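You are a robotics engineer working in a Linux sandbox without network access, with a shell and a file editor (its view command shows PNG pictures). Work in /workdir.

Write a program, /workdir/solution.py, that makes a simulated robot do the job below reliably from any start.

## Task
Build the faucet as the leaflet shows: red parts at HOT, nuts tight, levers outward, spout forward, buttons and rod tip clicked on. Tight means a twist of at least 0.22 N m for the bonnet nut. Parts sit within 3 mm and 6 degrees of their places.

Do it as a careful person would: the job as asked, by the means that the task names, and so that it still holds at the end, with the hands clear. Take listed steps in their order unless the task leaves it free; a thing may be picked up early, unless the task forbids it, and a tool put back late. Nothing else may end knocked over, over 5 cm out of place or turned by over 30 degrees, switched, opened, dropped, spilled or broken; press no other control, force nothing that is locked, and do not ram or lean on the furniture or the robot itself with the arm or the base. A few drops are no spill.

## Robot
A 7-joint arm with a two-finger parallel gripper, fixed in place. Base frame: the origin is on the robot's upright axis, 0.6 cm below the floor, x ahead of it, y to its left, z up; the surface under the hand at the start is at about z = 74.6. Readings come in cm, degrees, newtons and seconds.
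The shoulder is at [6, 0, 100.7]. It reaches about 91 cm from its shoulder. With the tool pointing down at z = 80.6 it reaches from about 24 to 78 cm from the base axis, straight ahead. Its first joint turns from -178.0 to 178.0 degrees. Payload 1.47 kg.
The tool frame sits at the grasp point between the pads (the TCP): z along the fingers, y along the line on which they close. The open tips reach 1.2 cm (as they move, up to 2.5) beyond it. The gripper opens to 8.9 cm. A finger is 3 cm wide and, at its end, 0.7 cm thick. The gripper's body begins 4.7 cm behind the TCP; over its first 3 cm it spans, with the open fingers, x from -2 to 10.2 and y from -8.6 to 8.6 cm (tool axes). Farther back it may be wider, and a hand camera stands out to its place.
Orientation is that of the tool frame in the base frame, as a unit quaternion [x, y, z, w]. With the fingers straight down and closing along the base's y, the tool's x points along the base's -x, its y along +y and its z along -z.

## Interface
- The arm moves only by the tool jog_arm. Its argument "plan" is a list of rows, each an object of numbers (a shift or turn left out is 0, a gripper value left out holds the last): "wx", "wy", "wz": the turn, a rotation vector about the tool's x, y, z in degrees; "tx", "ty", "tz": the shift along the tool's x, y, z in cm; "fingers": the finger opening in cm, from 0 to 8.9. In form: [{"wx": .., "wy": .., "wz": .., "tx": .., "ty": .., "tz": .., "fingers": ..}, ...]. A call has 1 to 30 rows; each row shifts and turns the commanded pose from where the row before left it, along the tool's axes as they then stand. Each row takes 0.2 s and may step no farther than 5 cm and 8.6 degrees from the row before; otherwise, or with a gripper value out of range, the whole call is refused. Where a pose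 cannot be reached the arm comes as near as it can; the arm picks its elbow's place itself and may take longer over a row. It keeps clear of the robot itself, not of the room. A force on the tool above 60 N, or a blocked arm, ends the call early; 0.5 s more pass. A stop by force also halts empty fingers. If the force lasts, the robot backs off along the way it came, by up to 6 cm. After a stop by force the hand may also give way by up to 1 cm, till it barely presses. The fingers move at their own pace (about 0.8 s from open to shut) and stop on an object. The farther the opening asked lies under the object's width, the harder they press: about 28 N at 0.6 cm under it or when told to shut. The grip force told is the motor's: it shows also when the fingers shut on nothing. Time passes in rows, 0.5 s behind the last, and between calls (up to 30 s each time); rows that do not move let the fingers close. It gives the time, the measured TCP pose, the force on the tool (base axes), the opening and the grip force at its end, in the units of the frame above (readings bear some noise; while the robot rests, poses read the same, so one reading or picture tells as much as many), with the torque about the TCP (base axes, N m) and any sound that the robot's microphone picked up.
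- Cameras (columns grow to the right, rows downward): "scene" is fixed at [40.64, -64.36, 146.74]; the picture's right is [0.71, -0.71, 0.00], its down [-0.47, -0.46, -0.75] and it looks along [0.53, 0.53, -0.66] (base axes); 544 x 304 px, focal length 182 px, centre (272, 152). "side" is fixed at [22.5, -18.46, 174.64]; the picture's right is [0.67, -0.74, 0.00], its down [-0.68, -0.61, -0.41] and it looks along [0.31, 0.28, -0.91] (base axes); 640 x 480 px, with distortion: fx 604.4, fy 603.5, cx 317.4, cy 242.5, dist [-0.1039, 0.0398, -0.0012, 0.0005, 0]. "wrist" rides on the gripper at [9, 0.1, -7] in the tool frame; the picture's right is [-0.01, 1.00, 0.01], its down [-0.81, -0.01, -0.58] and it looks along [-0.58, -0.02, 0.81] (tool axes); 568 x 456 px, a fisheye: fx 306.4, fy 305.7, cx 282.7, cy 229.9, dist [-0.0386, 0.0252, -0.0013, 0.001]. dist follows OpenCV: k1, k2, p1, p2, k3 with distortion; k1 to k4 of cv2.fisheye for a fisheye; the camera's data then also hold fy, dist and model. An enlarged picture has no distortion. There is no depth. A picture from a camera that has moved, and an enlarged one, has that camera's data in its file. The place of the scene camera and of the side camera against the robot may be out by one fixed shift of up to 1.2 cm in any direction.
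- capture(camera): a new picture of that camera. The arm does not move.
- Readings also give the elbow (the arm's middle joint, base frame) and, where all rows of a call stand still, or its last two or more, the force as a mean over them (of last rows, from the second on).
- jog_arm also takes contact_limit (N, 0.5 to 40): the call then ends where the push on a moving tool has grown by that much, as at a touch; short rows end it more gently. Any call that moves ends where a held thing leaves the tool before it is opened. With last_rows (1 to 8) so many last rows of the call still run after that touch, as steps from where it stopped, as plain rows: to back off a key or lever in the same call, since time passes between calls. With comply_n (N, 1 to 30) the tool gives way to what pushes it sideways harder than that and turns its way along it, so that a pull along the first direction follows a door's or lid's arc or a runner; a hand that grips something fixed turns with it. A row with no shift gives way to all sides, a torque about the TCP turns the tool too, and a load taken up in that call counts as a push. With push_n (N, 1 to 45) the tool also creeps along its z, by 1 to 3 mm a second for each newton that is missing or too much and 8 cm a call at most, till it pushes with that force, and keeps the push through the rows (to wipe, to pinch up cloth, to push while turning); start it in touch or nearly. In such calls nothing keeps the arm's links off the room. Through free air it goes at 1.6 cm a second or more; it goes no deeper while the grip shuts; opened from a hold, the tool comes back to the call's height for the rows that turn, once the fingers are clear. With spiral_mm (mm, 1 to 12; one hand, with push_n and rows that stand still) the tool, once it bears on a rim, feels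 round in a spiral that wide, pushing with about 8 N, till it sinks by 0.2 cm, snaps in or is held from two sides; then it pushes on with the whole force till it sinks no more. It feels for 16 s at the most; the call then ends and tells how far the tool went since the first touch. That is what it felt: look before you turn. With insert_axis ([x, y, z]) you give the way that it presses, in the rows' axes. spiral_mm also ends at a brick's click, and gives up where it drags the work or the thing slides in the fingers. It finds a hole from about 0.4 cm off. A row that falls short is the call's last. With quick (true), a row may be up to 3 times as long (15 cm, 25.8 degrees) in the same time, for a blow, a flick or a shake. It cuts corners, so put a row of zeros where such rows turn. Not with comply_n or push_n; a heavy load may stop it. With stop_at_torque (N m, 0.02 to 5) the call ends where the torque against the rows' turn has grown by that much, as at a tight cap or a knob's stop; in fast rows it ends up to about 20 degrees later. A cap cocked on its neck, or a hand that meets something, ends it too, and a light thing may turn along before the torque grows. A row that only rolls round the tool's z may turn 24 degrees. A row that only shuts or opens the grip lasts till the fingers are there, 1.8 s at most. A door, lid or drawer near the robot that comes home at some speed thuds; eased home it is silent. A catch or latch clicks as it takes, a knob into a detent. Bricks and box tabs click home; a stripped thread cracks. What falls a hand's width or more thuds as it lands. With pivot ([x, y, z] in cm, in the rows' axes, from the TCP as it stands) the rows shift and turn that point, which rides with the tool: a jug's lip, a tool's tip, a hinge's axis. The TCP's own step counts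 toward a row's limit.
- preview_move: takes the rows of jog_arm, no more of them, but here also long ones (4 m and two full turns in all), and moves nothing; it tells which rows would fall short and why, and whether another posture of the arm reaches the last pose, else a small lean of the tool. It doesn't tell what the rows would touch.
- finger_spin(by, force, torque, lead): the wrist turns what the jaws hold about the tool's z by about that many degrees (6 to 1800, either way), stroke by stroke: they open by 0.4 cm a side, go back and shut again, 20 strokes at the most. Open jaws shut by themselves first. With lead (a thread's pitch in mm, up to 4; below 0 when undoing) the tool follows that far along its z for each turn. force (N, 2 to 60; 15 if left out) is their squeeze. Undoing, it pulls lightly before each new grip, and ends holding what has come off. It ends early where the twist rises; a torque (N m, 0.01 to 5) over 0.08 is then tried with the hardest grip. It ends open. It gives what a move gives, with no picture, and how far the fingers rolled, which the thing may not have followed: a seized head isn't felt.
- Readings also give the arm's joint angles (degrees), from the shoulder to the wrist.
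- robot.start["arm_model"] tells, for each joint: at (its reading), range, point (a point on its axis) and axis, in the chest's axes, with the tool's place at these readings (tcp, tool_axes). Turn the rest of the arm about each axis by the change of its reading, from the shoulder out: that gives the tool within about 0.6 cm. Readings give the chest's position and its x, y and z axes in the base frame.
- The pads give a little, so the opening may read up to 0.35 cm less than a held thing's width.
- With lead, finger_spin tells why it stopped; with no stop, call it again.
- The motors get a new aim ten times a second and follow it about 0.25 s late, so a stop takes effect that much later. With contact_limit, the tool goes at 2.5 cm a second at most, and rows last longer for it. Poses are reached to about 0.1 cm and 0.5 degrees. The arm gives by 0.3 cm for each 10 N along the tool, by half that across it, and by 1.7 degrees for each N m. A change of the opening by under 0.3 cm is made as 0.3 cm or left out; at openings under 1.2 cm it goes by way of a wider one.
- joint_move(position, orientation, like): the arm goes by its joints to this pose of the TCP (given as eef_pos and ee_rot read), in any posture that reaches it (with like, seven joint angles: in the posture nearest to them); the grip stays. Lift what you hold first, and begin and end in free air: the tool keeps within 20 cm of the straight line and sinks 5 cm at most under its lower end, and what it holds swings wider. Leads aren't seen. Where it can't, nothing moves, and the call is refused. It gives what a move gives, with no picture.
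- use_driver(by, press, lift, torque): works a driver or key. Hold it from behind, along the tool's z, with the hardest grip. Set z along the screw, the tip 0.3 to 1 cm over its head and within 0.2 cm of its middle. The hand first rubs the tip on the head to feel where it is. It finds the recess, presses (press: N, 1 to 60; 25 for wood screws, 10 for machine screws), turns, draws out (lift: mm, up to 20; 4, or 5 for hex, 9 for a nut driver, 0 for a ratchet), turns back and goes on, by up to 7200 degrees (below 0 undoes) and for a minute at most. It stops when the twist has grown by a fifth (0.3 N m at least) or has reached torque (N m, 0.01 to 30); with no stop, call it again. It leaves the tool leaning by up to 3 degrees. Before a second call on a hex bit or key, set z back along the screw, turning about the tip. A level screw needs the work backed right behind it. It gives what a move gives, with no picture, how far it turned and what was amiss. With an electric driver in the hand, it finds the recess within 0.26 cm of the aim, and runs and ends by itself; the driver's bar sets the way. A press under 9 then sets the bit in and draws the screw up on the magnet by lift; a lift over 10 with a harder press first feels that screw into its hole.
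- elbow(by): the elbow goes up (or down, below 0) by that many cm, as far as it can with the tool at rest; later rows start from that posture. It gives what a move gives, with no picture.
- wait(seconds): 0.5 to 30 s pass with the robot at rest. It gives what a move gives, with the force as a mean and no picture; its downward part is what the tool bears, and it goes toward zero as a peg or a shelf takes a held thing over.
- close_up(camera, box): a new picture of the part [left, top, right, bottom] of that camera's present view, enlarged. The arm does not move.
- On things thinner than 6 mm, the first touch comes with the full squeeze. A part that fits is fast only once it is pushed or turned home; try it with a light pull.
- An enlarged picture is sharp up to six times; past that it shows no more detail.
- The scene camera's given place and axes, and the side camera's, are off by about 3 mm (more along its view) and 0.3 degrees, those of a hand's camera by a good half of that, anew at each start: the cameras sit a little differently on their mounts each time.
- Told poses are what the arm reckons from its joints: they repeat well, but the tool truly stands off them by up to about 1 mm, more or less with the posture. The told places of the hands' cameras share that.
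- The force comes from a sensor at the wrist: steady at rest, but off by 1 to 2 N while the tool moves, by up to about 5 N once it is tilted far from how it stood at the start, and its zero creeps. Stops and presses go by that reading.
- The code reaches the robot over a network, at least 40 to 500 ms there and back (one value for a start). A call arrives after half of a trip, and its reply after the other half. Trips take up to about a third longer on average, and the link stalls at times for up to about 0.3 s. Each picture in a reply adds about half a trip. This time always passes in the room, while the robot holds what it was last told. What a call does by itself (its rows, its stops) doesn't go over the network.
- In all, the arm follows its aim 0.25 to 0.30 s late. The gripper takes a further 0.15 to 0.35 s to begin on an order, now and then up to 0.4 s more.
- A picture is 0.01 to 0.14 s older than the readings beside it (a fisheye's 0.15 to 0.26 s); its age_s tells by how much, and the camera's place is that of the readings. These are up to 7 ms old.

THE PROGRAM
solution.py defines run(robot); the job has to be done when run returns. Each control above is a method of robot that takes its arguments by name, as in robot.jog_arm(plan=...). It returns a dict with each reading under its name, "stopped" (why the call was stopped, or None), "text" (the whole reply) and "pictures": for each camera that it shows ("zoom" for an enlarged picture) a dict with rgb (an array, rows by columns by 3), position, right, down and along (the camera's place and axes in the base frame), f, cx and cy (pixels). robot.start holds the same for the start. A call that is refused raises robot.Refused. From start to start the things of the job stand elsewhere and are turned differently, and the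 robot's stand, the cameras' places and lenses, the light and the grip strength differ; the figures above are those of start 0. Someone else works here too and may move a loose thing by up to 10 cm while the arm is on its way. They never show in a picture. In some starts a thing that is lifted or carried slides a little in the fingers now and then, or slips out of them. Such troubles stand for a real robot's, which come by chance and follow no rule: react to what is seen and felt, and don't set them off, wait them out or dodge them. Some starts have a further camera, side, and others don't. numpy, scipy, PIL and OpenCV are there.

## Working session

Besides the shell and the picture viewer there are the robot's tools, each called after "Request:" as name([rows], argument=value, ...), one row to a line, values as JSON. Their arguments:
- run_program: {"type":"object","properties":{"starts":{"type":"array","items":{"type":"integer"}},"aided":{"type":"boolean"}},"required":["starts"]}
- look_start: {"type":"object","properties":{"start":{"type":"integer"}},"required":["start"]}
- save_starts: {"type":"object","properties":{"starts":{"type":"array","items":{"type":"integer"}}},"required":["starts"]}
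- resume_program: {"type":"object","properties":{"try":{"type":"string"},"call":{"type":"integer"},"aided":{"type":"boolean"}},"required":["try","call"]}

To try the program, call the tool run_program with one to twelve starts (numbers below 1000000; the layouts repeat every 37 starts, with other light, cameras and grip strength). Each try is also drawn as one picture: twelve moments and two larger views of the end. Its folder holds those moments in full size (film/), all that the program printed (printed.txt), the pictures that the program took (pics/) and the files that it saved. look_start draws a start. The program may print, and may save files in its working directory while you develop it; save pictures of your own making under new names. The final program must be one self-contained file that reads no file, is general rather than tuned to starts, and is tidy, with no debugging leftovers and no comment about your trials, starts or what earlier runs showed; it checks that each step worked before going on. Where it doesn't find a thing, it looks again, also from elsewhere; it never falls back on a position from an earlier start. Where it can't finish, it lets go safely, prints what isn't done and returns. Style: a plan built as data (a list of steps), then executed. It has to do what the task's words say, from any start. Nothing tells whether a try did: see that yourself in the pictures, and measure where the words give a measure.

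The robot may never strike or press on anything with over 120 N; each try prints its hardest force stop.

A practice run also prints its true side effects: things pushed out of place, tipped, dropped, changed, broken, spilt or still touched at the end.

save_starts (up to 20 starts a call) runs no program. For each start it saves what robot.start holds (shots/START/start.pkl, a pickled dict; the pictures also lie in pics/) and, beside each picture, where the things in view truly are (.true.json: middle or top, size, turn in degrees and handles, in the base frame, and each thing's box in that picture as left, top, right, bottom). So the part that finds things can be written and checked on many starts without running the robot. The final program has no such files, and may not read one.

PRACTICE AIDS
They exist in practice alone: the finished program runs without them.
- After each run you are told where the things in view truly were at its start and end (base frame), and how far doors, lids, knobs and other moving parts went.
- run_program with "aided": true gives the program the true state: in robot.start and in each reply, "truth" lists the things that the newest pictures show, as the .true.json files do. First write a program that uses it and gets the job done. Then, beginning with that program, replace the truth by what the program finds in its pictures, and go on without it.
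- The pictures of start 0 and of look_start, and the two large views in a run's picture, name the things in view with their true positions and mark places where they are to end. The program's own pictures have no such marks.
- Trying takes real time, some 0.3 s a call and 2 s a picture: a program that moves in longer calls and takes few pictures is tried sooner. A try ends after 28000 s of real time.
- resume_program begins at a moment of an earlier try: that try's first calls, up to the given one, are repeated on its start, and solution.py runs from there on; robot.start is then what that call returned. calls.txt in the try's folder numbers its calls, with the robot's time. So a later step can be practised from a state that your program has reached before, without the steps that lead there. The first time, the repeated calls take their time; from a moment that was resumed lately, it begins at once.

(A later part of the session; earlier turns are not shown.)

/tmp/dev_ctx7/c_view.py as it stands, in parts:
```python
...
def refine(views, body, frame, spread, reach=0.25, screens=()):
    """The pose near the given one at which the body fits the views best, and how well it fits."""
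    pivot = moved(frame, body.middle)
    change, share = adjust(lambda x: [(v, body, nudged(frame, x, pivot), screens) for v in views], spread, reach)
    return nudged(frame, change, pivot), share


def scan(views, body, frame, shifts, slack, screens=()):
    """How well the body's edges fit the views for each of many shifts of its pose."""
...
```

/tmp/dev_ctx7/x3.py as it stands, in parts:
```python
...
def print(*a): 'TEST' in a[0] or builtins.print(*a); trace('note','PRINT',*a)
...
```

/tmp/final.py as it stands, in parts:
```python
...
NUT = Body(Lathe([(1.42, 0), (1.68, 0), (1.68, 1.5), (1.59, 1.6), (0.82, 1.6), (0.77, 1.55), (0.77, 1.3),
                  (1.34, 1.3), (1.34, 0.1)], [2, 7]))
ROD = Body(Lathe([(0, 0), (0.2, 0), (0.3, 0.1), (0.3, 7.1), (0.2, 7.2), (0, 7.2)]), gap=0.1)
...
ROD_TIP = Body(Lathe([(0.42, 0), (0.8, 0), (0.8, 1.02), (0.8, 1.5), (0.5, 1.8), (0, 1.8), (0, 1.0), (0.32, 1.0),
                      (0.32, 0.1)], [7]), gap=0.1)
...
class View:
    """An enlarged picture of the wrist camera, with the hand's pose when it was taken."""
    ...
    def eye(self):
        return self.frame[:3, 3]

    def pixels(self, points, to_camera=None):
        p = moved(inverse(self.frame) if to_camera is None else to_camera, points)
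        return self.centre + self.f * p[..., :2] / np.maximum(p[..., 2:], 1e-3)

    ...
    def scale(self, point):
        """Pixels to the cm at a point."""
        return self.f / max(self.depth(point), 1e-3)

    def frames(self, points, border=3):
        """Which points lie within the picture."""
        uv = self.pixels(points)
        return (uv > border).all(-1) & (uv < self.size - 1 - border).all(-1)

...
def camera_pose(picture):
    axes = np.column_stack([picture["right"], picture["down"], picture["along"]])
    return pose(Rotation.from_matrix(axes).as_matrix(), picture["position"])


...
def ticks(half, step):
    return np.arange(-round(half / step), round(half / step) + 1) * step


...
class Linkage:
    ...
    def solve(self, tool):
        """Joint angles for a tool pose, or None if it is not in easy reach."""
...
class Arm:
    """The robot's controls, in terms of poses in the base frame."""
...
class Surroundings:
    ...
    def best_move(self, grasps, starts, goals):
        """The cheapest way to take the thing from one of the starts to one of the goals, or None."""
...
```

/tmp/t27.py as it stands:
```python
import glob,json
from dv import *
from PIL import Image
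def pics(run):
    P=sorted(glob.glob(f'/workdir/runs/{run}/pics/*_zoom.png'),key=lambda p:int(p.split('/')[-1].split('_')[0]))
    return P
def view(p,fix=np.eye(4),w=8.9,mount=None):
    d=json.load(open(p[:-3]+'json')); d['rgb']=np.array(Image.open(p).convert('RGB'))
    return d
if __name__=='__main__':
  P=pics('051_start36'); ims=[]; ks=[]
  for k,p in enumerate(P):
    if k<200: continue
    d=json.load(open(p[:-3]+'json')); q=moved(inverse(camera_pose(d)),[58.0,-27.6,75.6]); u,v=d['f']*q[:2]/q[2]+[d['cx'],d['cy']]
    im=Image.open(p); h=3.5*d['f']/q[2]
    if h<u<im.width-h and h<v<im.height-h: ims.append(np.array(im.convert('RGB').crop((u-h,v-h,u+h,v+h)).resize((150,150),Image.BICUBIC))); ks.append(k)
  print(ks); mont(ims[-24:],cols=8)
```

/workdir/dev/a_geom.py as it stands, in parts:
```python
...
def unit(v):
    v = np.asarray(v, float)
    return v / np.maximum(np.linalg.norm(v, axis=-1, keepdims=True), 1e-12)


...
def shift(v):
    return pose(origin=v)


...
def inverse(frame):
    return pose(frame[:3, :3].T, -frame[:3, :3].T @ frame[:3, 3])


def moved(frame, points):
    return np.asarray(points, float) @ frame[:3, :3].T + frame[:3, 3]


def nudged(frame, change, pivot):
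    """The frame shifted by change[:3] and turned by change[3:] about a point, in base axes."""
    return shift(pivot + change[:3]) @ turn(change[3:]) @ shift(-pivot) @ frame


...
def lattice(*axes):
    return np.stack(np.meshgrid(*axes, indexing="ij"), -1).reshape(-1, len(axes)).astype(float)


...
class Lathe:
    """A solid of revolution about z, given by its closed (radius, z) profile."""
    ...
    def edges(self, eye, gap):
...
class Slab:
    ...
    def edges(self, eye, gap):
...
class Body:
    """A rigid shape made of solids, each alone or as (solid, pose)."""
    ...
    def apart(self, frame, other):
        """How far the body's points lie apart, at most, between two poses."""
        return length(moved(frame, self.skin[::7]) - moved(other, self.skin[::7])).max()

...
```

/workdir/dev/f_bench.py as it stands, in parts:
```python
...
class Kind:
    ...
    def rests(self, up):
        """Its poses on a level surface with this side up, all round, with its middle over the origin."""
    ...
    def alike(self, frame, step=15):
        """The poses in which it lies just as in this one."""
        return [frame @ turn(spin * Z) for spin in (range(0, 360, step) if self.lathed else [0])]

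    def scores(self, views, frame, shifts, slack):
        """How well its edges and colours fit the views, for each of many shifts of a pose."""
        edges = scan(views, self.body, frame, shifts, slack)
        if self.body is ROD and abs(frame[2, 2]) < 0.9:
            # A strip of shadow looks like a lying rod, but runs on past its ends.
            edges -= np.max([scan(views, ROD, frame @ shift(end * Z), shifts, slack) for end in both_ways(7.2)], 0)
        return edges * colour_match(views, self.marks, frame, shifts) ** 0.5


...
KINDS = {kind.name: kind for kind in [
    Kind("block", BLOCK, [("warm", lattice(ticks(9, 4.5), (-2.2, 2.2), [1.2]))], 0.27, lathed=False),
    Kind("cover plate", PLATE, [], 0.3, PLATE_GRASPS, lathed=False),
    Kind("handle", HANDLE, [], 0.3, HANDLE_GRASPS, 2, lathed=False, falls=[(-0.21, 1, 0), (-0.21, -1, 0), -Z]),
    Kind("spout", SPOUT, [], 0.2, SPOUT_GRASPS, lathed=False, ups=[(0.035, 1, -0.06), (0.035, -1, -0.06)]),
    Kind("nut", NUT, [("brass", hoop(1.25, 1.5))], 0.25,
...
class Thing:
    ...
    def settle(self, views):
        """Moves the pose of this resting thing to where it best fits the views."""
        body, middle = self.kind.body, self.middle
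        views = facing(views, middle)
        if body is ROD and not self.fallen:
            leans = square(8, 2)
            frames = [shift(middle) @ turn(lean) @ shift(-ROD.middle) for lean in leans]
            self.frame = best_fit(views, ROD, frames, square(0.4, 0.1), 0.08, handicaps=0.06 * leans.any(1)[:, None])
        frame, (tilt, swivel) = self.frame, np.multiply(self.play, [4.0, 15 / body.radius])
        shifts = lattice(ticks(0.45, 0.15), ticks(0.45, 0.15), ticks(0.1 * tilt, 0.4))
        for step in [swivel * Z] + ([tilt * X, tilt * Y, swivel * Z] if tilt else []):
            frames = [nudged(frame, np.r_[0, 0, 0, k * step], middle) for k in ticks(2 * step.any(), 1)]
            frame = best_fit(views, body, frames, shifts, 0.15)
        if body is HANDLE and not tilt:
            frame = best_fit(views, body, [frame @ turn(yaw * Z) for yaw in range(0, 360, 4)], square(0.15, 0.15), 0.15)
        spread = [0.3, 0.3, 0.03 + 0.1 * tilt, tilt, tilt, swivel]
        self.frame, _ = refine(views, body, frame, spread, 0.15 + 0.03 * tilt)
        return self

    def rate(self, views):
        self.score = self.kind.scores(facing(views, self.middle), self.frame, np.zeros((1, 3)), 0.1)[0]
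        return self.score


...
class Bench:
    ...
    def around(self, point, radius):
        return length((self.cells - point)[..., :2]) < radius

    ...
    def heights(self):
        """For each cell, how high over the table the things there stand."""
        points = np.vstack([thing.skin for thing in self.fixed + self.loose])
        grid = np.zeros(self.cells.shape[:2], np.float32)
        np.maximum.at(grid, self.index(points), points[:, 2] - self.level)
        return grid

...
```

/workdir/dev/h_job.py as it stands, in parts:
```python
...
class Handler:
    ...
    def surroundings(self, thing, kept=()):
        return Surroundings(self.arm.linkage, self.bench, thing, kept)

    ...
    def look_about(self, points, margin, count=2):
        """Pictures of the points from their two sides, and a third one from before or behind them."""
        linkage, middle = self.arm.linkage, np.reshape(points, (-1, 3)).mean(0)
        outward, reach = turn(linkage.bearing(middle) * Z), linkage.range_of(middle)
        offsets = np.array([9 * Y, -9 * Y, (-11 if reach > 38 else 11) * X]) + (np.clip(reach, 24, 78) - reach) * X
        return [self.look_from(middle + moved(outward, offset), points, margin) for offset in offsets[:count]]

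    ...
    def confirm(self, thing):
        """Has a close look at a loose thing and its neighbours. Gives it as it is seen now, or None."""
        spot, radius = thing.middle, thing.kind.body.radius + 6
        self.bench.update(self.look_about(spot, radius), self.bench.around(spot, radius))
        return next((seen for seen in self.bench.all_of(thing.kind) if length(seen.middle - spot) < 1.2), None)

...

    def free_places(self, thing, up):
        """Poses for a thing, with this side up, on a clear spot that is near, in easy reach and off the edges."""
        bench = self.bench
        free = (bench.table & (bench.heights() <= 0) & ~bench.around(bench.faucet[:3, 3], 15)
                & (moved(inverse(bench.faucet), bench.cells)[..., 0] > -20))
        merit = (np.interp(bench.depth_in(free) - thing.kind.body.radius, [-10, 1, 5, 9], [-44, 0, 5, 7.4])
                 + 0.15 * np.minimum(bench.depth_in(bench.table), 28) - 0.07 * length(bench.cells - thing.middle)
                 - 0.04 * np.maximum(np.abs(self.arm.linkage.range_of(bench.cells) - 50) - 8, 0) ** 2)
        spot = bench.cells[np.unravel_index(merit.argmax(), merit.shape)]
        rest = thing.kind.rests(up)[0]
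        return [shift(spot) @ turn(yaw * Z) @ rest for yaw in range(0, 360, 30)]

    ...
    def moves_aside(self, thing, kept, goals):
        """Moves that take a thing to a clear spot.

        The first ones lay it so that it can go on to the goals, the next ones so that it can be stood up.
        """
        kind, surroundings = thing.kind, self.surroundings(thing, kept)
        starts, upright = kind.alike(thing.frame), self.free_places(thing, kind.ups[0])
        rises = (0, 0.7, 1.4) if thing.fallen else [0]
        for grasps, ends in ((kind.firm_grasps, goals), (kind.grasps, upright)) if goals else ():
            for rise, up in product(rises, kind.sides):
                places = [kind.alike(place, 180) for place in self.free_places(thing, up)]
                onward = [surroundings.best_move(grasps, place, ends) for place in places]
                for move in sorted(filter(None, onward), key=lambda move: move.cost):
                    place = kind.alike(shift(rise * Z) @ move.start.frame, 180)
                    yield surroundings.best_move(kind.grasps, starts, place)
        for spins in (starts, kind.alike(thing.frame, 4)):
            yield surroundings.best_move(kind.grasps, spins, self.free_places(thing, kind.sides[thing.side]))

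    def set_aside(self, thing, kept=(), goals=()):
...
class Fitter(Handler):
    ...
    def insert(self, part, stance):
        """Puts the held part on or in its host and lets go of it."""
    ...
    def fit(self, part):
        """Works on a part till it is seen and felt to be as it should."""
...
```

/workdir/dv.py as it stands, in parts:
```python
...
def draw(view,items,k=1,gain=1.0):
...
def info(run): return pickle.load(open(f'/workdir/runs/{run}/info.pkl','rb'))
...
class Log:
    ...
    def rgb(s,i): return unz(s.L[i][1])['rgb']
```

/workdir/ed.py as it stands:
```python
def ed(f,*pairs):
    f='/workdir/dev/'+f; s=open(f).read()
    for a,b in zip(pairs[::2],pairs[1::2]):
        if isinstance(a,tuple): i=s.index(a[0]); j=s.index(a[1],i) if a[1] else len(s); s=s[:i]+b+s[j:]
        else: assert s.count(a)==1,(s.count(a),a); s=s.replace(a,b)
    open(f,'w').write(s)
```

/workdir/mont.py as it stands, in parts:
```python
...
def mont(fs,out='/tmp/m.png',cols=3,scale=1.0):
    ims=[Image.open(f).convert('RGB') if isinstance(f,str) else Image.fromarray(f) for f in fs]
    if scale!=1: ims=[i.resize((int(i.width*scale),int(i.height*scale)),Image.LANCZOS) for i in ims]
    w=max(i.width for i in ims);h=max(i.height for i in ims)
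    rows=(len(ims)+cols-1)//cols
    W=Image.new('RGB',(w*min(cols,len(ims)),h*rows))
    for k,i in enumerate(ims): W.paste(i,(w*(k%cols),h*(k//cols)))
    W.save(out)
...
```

View /tmp/m.png

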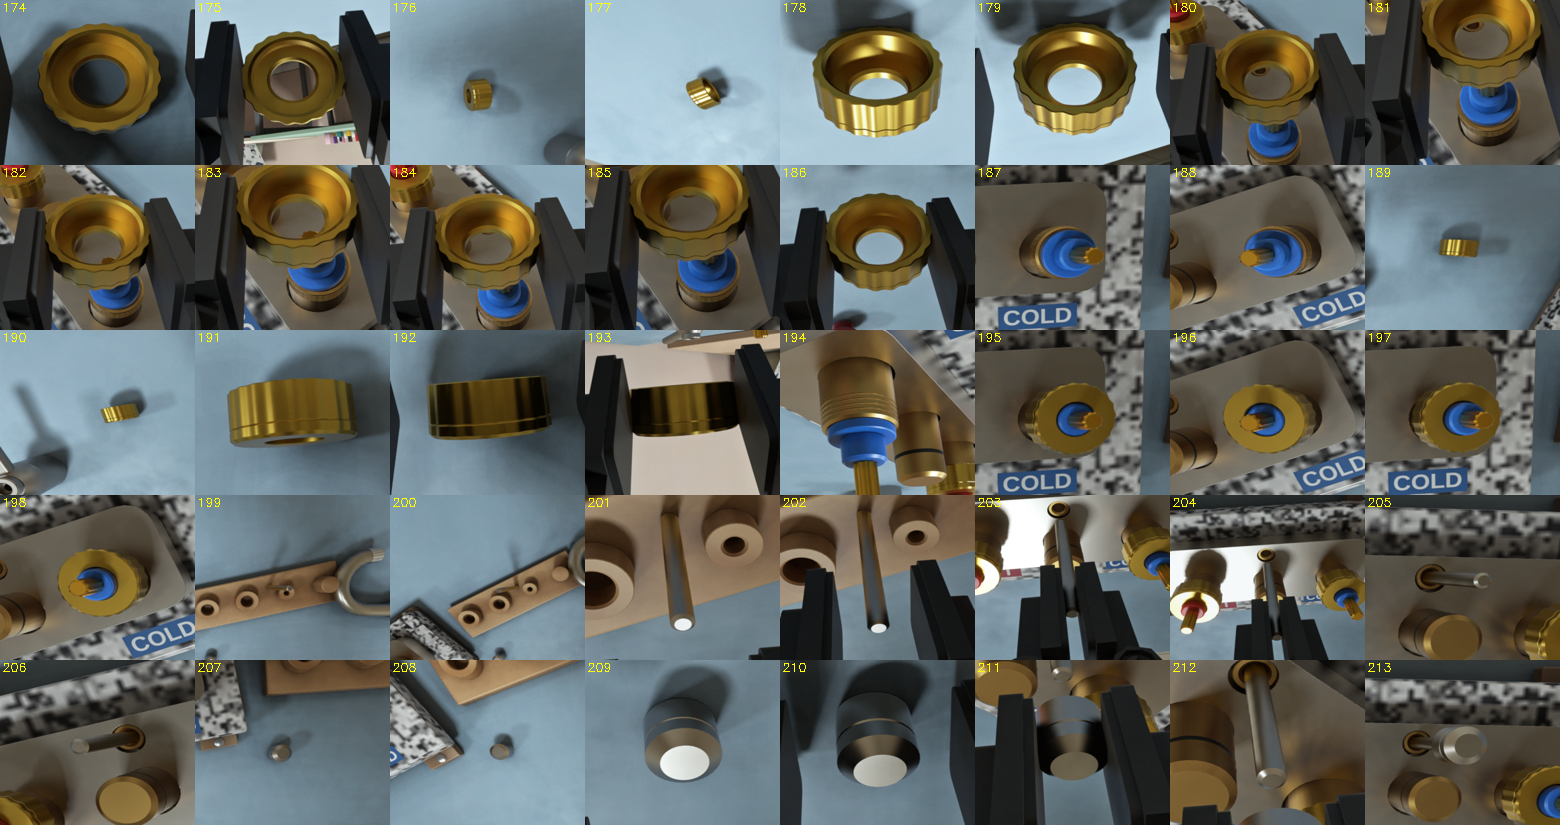

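```bash
cd /workdir && grep -n "def apart" -A8 dev/a_geom.py; cat > /tmp/t33.py <<'P'
import sys; sys.path.insert(0,'/tmp')
from t27 import *
P=pics('051_start33'); R=info('049_start111'); a=Arm(type('S',(),{'start':R['start']})); mount=a.mount
def V(k):
    d=view(P[k]); return View(d,np.eye(4),camera_pose(d)@inverse(mount),8.9)
kind=KINDS['nut']
for ks in ([176,177],[189,190]):
    vs=[V(k) for k in ks]; A=np.zeros((3,3)); b=np.zeros(3)
    for v,k in zip(vs,ks):
        im=v.rgb.astype(int); m=(im[...,0]-im[...,2])>25; n,lab,st,c=cv2.connectedComponentsWithStats(np.uint8(m)); j=1+st[1:,4].argmax(); uv=st[j,:2]+st[j,2:4]/2
        d=view(P[k]); C=camera_pose(d); r=unit(C[:3,:3]@np.r_[(uv-[d['cx'],d['cy']])/d['f'],1]); M=np.eye(3)-np.outer(r,r); A+=M; b+=M@C[:3,3]
    p=np.linalg.solve(A,b); out=[]
    sh=lattice(ticks(.6,.15),ticks(.6,.15),ticks(.3,.15))
    for r in kind.rests(X):
        fr=shift(p-moved(r,NUT.middle))@r; s=kind.scores(vs,fr,sh,.2); out.append((s.max(),shift(sh[s.argmax()])@fr))
    s,fr=max(out,key=lambda o:o[0])
    for f in (fr,nudged(fr,np.r_[0,0,0,180*Z],moved(fr,NUT.middle))):
        t=Thing(kind,f).settle(vs); print(ks,p.round(1),t.frame[:3,2].round(2),round(t.rate(vs),3),NUT.apart(fr,f).round(2))
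P
./py /tmp/t33.py
```

```text
233:    def apart(self, frame, other):
234-        """How far the body's points lie apart, at most, between two poses."""
235-        return length(moved(frame, self.skin[::7]) - moved(other, self.skin[::7])).max()
236-
237-    def hides(self, points, eye):
238-        """Which of the points the body hides from the eye."""
239-        probes = points[:, None] + unit(eye - points)[:, None] * self.STEPS[:, None]
240-        return np.any([solid.contains(moved(inverse(frame), probes)).any(1) for solid, frame in self.solids], 0)
241-
[176, 177] [19.9 61.9 76.9] [1.   0.01 0.  ] 0.403 0.0
[176, 177] [19.9 61.9 76.9] [-1.    0.01  0.  ] 0.33 3.72
[189, 190] [40.7 52.5 76.8] [-0.54 -0.84  0.  ] 0.55 0.0
[189, 190] [40.7 52.5 76.8] [0.54 0.84 0.  ] 0.538 3.72
```

```bash
cd /workdir && cat >> /tmp/t33.py <<'P'
        ims=globals().setdefault('ims',[])
        for v in vs:
            u=v.pixels(t.middle); h=int(2.6*v.scale(t.middle)); im=draw(v,[(NUT,t.frame)],2); u=(2*u).astype(int)
            ims.append(cv2.resize(im[u[1]-2*h:u[1]+2*h,u[0]-2*h:u[0]+2*h],(300,300)))
mont(ims,cols=4)
P
./py /tmp/t33.py
```

```text
[176, 177] [19.9 61.9 76.9] [1.   0.01 0.  ] 0.403 0.0
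[176, 177] [19.9 61.9 76.9] [-1.    0.01  0.  ] 0.33 3.72
[189, 190] [40.7 52.5 76.8] [-0.54 -0.84  0.  ] 0.55 0.0
[189, 190] [40.7 52.5 76.8] [0.54 0.84 0.  ] 0.538 3.72
```

View /tmp/m.png

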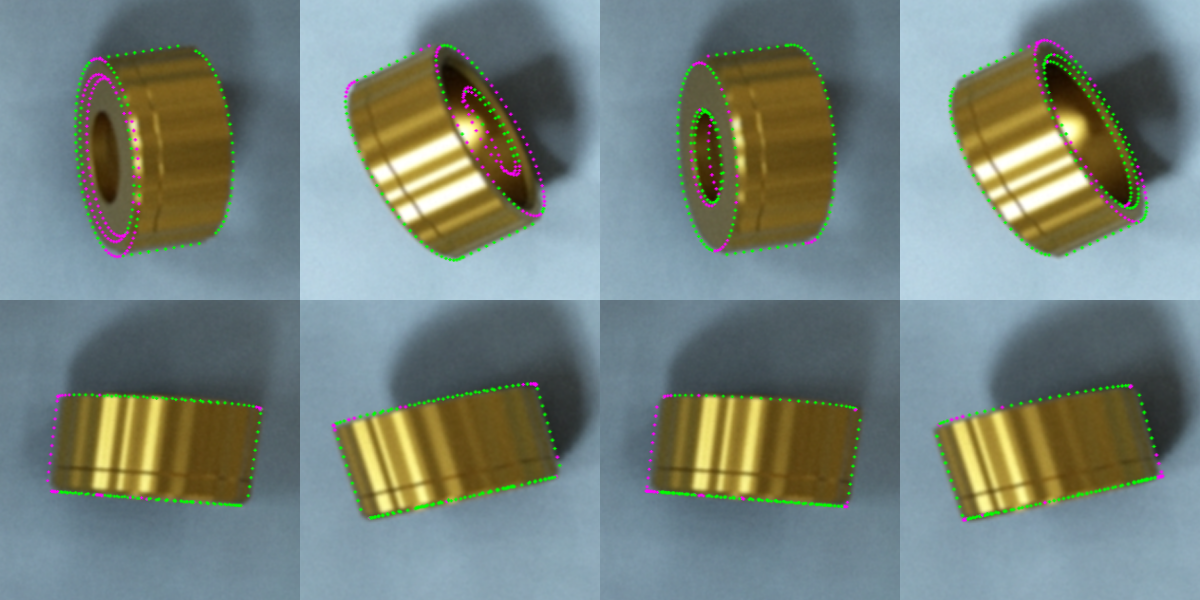

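```bash
cd /workdir && grep -n "^def refine" -A12 dev/c_view.py; grep -n "^class Lathe" -A42 dev/a_geom.py; cat > /tmp/t34.py <<'P'
exec(open('/tmp/t33.py').read().split("    for f in (fr")[0]+'''
    t=Thing(kind,fr).settle(vs); fr=t.frame
    for g in (None,1.25,1.3):
        B=NUT if g is None else Body(Lathe([(1.42, 0), (1.68, 0),(1.68,g), (1.68, 1.5), (1.59, 1.6), (0.82, 1.6), (0.77, 1.55), (0.77, 1.3),(1.34, 1.3), (1.34, 0.1)], [3, 8]))
        print(ks,g,[(f[:2,2].round(1).tolist(),round(float(refine(vs,B,f,[.3,.3,.03,0,0,8],.15)[1]),3)) for f in (fr,nudged(fr,np.r_[0,0,0,180*Z],moved(fr,NUT.middle)))])
''')
P
./py /tmp/t34.py
```

```text
238:def refine(views, body, frame, spread, reach=0.25, screens=()):
239-    """The pose near the given one at which the body fits the views best, and how well it fits."""
240-    pivot = moved(frame, body.middle)
241-    change, share = adjust(lambda x: [(v, body, nudged(frame, x, pivot), screens) for v in views], spread, reach)
242-    return nudged(frame, change, pivot), share
243-
244-
245-def scan(views, body, frame, shifts, slack, screens=()):
246-    """How well the body's edges fit the views for each of many shifts of its pose."""
247-    total, count = np.zeros(len(shifts)), np.ones(len(shifts))
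248-    for view in views:
249-        points, _, normals = view.outline(body, frame, screens, max(body.gap, 1.5 * slack))
250-        wanted = slack * view.scale(moved(frame, body.middle))
100:class Lathe:
101-    """A solid of revolution about z, given by its closed (radius, z) profile."""
102-
103-    CELL = 0.01
104-
105-    def __init__(self, profile, smooth=()):
106-        self.profile = np.array(profile, float)
107-        self.rims = [p for i, p in enumerate(self.profile) if p[0] > 0 and i not in smooth]
108-        self.sides = list(zip(self.profile, np.roll(self.profile, -1, 0)))
109-        self.bottom = self.profile[:, 1].min() - 4 * self.CELL
110-
111-    @cached_property
112-    def section(self):
113-        cells = np.round((self.profile - [0, self.bottom]) / self.CELL).astype(np.int32)
114-        mask = np.zeros(cells.max(0)[::-1] + 4, np.uint8)
115-        return cv2.erode(cv2.fillPoly(mask, [cells], 1), np.ones((5, 5), np.uint8)) > 0
116-
117-    def contains(self, p):
118-        rows, columns = self.section.shape
119-        column = np.minimum(np.hypot(p[..., 0], p[..., 1]) / self.CELL + 0.5, columns - 1)
120-        row = np.clip((p[..., 2] - self.bottom) / self.CELL + 0.5, 0, rows - 1)
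121-        return self.section[row.astype(int), column.astype(int)]
122-
123-    def edges(self, eye, gap):
124-        for radius, z in self.rims:
125-            ring = circle(max(8, int(2 * np.pi * radius / gap)))
126-            yield ring * radius + z * Z, ring[:, [1, 0, 2]] * [-1, 1, 0]
127-        for (r0, z0), (r1, z1) in self.sides:
128-            if z1 - z0 < 0.19:
129-                continue
130-            cosine = (r0 + (r1 - r0) / (z1 - z0) * (eye[2] - z0)) / max(length(eye[:2]), 1e-9)
131-            for side in (-1, 1) if abs(cosine) < 1 else ():
132-                angle = np.arctan2(eye[1], eye[0]) + side * np.arccos(cosine)
133-                out = np.array([np.cos(angle), np.sin(angle), 0])
134-                yield straight_edge(out * r0 + z0 * Z, out * r1 + z1 * Z, gap)
135-
136-    def skin(self, gap):
137-        stations = [p for a, b in self.sides if a[0] + b[0] > 0 for p in (a, *spaced(a, b, gap))]
138-        return np.vstack([circle(max(4, int(2 * np.pi * r / gap))) * r + z * Z for r, z in stations])
139-
140-
141-class Slab:
142-    """A plate from z = 0 up, with rounded corners and with holes given as (x, y, radius)."""
[176, 177] None [([1.0, 0.0], 0.365), ([-1.0, -0.0], 0.583)]
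[176, 177] 1.25 [([1.0, 0.0], 0.327), ([-1.0, -0.0], 0.532)]
[176, 177] 1.3 [([1.0, 0.0], 0.327), ([-1.0, -0.0], 0.516)]
[189, 190] None [([-0.5, -0.8], 0.616), ([0.5, 0.8], 0.614)]
[189, 190] 1.25 [([-0.5, -0.8], 0.515), ([0.5, 0.8], 0.506)]
[189, 190] 1.3 [([-0.5, -0.8], 0.505), ([0.5, 0.8], 0.508)]
```

```bash
cd /workdir && grep -n "0.58" dev/f_bench.py; grep -n "free_places" dev/h_job.py; ./py - <<'P'
from ed import ed
ed('f_bench.py', '''        self.frame, _ = refine(views, body, frame, spread, 0.15 + 0.03 * tilt)
''', '''        frames = [frame]
        if body in (NUT, ROD_TIP) and swivel:
            # On its side, such a thing looks much the same end for end.
            frames.append(nudged(frame, np.r_[0, 0, 0, 180 * Z], moved(frame, body.middle)))
        fits = [refine(views, body, frame, spread, 0.15 + 0.03 * tilt) for frame in frames]
        self.frame, _ = max(fits, key=lambda fit: fit[1])
''')
ed('h_job.py', '''self.look_about(spot, radius), self.bench.around(spot, radius))''', '''self.look_about(spot, radius, 2 + thing.fallen), self.bench.around(spot, radius))''',
'''    def free_places(self, thing, up):
        """Poses for a thing, with this side up, on a clear spot that is near, in easy reach and off the edges."""
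        bench = self.bench
        free = (bench.table & (bench.heights() <= 0) & ~bench.around(bench.faucet[:3, 3], 15)
                & (moved(inverse(bench.faucet), bench.cells)[..., 0] > -20))
''', '''    def free_places(self, thing, up, shunned=()):
        """Poses for a thing, with this side up, on a clear spot that is near, in easy reach and off the edges.

        It leaves room for the hand round the faucet and round the shunned things.
        """
        bench = self.bench
        free = bench.table & (bench.heights() <= 0) & (moved(inverse(bench.faucet), bench.cells)[..., 0] > -20)
        for spot in (bench.faucet[:3, 3], *(other.middle for other in shunned)):
            free &= ~bench.around(spot, 15)
''',
'''        for spins in (starts, kind.alike(thing.frame, 4)):
            yield surroundings.best_move(kind.grasps, spins, self.free_places(thing, kind.sides[thing.side]))
''', '''        for spins in (starts, kind.alike(thing.frame, 4)):
            yield surroundings.best_move(kind.grasps, spins, self.free_places(thing, kind.sides[thing.side], kept))
''')
P
./final.sh /tmp/v2.py; diff /tmp/v2.py dev/final_v1.txt; grep -n "middle" dev/a_geom.py; ./py /tmp/t33.py
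```

```text
98:           falls=[X, -Z, X + 0.58 * Z]) for colour in ("red", "blue")],
191:    def free_places(self, thing, up):
240:        starts, upright = kind.alike(thing.frame), self.free_places(thing, kind.ups[0])
244:                places = [kind.alike(place, 180) for place in self.free_places(thing, up)]
250:            yield surroundings.best_move(kind.grasps, spins, self.free_places(thing, kind.sides[thing.side]))
329:            stance = self.surroundings(thing).best_stance(self.free_places(thing, up), self.grasp)
333:            spot = self.free_places(thing, thing.kind.ups[0])[0][:3, 3]
602:        places = [shift(rise * Z) @ place for place in self.free_places(thing, up)]
2218 lines; long: [] False trailing [] blank3 0
local edges {'gap'}
local skin {'gap'}
undefined set() once []
1158,1159c1158,1159
<     *[Kind(f"{colour} button", BUTTON, [(colour, hoop(0.45, 1.3))], 0.25, BUTTON_GRASPS,
<            falls=[X, -Z, X + 0.58 * Z]) for colour in ("red", "blue")],
---
>     *[Kind(f"{colour} button", BUTTON, [(colour, hoop(0.45, 1.3))], 0.25, BUTTON_GRASPS, falls=[X, -Z])
>       for colour in ("red", "blue")],
1230,1235c1230
<         frames = [frame]
<         if body in (NUT, ROD_TIP) and swivel:
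<             # On its side, such a thing looks much the same end for end.
<             frames.append(nudged(frame, np.r_[0, 0, 0, 180 * Z], moved(frame, body.middle)))
<         fits = [refine(views, body, frame, spread, 0.15 + 0.03 * tilt) for frame in frames]
<         self.frame, _ = max(fits, key=lambda fit: fit[1])
---
>         self.frame, _ = refine(views, body, frame, spread, 0.15 + 0.03 * tilt)
1576c1571
<         self.bench.update(self.look_about(spot, radius, 2 + thing.fallen), self.bench.around(spot, radius))
---
>         self.bench.update(self.look_about(spot, radius), self.bench.around(spot, radius))
1689,1693c1684,1685
<     def free_places(self, thing, up, shunned=()):
<         """Poses for a thing, with this side up, on a clear spot that is near, in easy reach and off the edges.
< 
<         It leaves room for the hand round the faucet and round the shunned things.
<         """
---
>     def free_places(self, thing, up):
>         """Poses for a thing, with this side up, on a clear spot that is near, in easy reach and off the edges."""
1695,1697c1687,1688
<         free = bench.table & (bench.heights() <= 0) & (moved(inverse(bench.faucet), bench.cells)[..., 0] > -20)
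<         for spot in (bench.faucet[:3, 3], *(other.middle for other in shunned)):
<             free &= ~bench.around(spot, 15)
---
>         free = (bench.table & (bench.heights() <= 0) & ~bench.around(bench.faucet[:3, 3], 15)
>                 & (moved(inverse(bench.faucet), bench.cells)[..., 0] > -20))
1751c1742
<             yield surroundings.best_move(kind.grasps, spins, self.free_places(thing, kind.sides[thing.side], kept))
---
>             yield surroundings.best_move(kind.grasps, spins, self.free_places(thing, kind.sides[thing.side]))
226:    def middle(self):
231:        return length(self.skin - self.middle).max()
254:        key = (*np.round(unit(eye - self.middle) * 8), gap)
256:            points, tangents = self.edges(self.middle + 30 * unit(key[:3]), gap)
[176, 177] [19.9 61.9 76.9] [-1.    0.01  0.  ] 0.33 0.0
[176, 177] [19.9 61.9 76.9] [-1.    0.01  0.  ] 0.33 3.72
[189, 190] [40.7 52.5 76.8] [-0.54 -0.84  0.  ] 0.55 0.0
[189, 190] [40.7 52.5 76.8] [-0.54 -0.84  0.  ] 0.55 3.72
```

```bash
cd /workdir && grep -n "^def colour_match" -A16 dev/c_view.py; ./py - <<'P'
from ed import ed
ed('f_bench.py', '''        edges = scan(views, self.body, frame, shifts, slack)
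        if self.body is ROD and abs(frame[2, 2]) < 0.9:
''', '''        edges, lying = scan(views, self.body, frame, shifts, slack), abs(frame[2, 2]) < 0.9
        if self.body is NUT and lying:
            # Its top face then mirrors the table, so its colour is judged on its wall.
            frame = frame @ shift(-Z)
        if self.body is ROD and lying:
''')
P
./py /tmp/t33.py; cat res.py; sed -n '40,80p' dev/x3.py | cut -c1-260
```

```text
264:def colour_match(views, marks, frame, shifts):
265-    """How well marks, as (colour, points), fit the views for each of many shifts of their frame."""
266-    match = np.ones(len(shifts))
267-    for colour, points in marks:
268-        places = moved(frame, points) + shifts[:, None]
269-        seen = [view.uncovered(places) for view in views]
270-        found = sum((view.tint(colour, places) * s).sum(1) for view, s in zip(views, seen))
271-        match *= (found / np.maximum(sum(s.sum(1) for s in seen), 1)) ** (1 / len(marks))
272-    return match
273-
274-
275-def best_fit(views, body, frames, shifts, slack, screens=(), handicaps=0.0):
276-    """The best of all the shifts of all the frames."""
277-    scores = np.array([scan(views, body, frame, shifts, slack, screens) for frame in frames]) - handicaps
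278-    which, where = np.unravel_index(scores.argmax(), scores.shape)
279-    return shift(shifts[where]) @ frames[which]
280-
[176, 177] [19.9 61.9 76.9] [-1.    0.01  0.  ] 0.515 0.0
[176, 177] [19.9 61.9 76.9] [-1.    0.01  0.  ] 0.515 3.72
[189, 190] [40.7 52.5 76.8] [-0.54 -0.84  0.  ] 0.569 0.0
[189, 190] [40.7 52.5 76.8] [-0.54 -0.84  0.  ] 0.569 3.72
# usage: res.py RUN:STEP[:CALL[:python;flags]] ... -> writes dev/x4.py, builds, prints the call numbers
import sys,pickle,zlib,base64,os
out=[]
for a in sys.argv[1:]:
    run,k,call,extra=(a.split(':',3)+['',''])[:4]; k=int(k)
    R=pickle.load(open(f'/workdir/runs/{run}/info.pkl','rb')); R['snaps']={k:R['snaps'][k]}
    t=R['snaps'][k]['t']; L=[l.split() for l in open(f'/workdir/runs/{run}/calls.txt') if l[0].isdigit()]
    l=[l for l in L if l[0]==call][0] if call else min(L,key=lambda l:abs(float(l[1])-t))
    print(run,l); out.append((float(l[1]),R,k,extra))
open('/workdir/dev/x4.py','w').write(f"import zlib,base64\nRESUME=pickle.loads(zlib.decompress(base64.b64decode({base64.b64encode(zlib.compress(pickle.dumps(out)))!r})))\nNEG=False\n")
os.system('cd /workdir && ./build.sh dev/x2.py dev/x3.py dev/x4.py')
            a.move(a.linkage.raised(a.aim,7)); d=unit((self.bench.faucet[:3,3]+8*self.bench.faucet[:3,0]-a.tool[:3,3])*[1,1,0])
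            try: a.slide(shift(8*d)@a.aim,step=rng.uniform(2.5,4.5),opening=a.opening+2,settle=3)
            except Setback: pass
            a.move(a.linkage.raised(a.aim,3)); a.grip(0); raise Setback('TEST DROP')
Handler.pick=_p
PULL=FLIP=False; LAY=None
def lay(f,part):
    kind=KINDS[part.kind]; th=f.locate(kind,f.place_of(part)[:3,3]); up=kind.sides[LAY]
    for _ in range(2):
        m=f.surroundings(th).best_move(kind.grasps,kind.alike(th.frame),[shift(.7*Z)@p for p in f.free_places(th,up)])
        if m: break
        on=[p for p in f.free_places(th,Z) if f.surroundings(th).best_move(kind.grasps,[p],[shift(.7*Z)@p for p in f.free_places(th,up)])]
        m=f.surroundings(th).best_move(kind.grasps,kind.alike(th.frame),on); f.pick(th,m); f.set_down(m.goal); th=f.confirm(th)
    trace('take',th,m,[]); f.pick(th,m); f.set_down(m.goal); trace('note','LAID')
def flip(f,part):
    kind=KINDS['rod']; a=f.arm; b=f.bench; place=f.place_of(part); goals=kind.alike(place); FL=shift(7.2*Z)@turn(180*X)
    th=f.locate(kind,place[:3,3]); S=f.surroundings(th)
    on=sorted(filter(None,[S.best_move(kind.firm_grasps,[p],goals) for p in f.free_places(th,X)]),key=lambda m:m.cost)
    lie=[shift(.7*Z)@p for q in f.free_places(th,X) for p in [q]]
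    m=S.best_move(kind.grasps,kind.alike(th.frame),lie); f.pick(th,m); f.set_down(m.goal); b.upset.clear()
    th.frame[2,3]=b.level+.3; th.settle(f.look_about(th.middle,6)); trace('note','lying',th.frame)
    for z in (0,7.2):
        p=moved(th.frame,z*Z); sw=wrapped(2*(heading(th.frame[:3,2])+90-a.linkage.bearing(p)))/2
        f.go(a.viewpoint(p,16,sw),WIDEST); a.look(p,.8); a.look(th.skin,.5)
    th.frame=th.frame@FL; S=f.surroundings(th)
    m=S.best_move(kind.firm_grasps,kind.alike(th.frame),goals)
    if not m:
        m=S.best_move(kind.grasps,kind.alike(th.frame),[on[0].start.frame]); f.pick(th,m); f.set_down(m.goal); b.upset.clear(); th.frame[2,3]=b.level+.3; th.settle(f.look_about(th.middle,6))
        m=f.surroundings(th).best_move(kind.firm_grasps,kind.alike(th.frame),goals)
    f.pick(th,m); f.brought.add(part.title); f.insert(part,m.goal); trace('note',[t for t in a.robot.capture(camera='wrist').get('truth',[]) if 'rod' in str(t)])
def pull(f):
    th=f.fitted['rod tip']; a=f.arm; m=f.reach_for(th,th.kind.firm_grasps,th.kind.alike(th.frame),th.kind.alike(th.frame))
    idle=f.close_in(m.start.frame@m.grasp.frame,m.start.opening); a.grip(0); a.relax(idle); a.look(f.fitted['lift rod'].skin,2)
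    for k in range(6): a.move(shift(.22*Z)@a.aim); trace('note','pull',f.height_of(a.tool),a.rest()-idle)
    a.look(f.fitted['lift rod'].skin,2); a.feel(shift(-1.3*Z)@a.aim); a.grip(3); f.withdraw()
def run(robot):
  t0=time.time(); first=1
  try:
    if RESUME:
        now=robot.start if 'eef_pos' in robot.start else robot.wait(seconds=.5); _,R,first,extra=min(RESUME,key=lambda r:abs(r[0]-now['time_s'])); exec(extra,globals()); ST.update(R); S=R['snaps'][first]
        class Stub: start=R['start']
```

```bash
cd /workdir && ./final.sh && cp solution.py dev/final_v2.txt
```

```text
2221 lines; long: [] False trailing [] blank3 0
local edges {'gap'}
local skin {'gap'}
undefined set() once []
```

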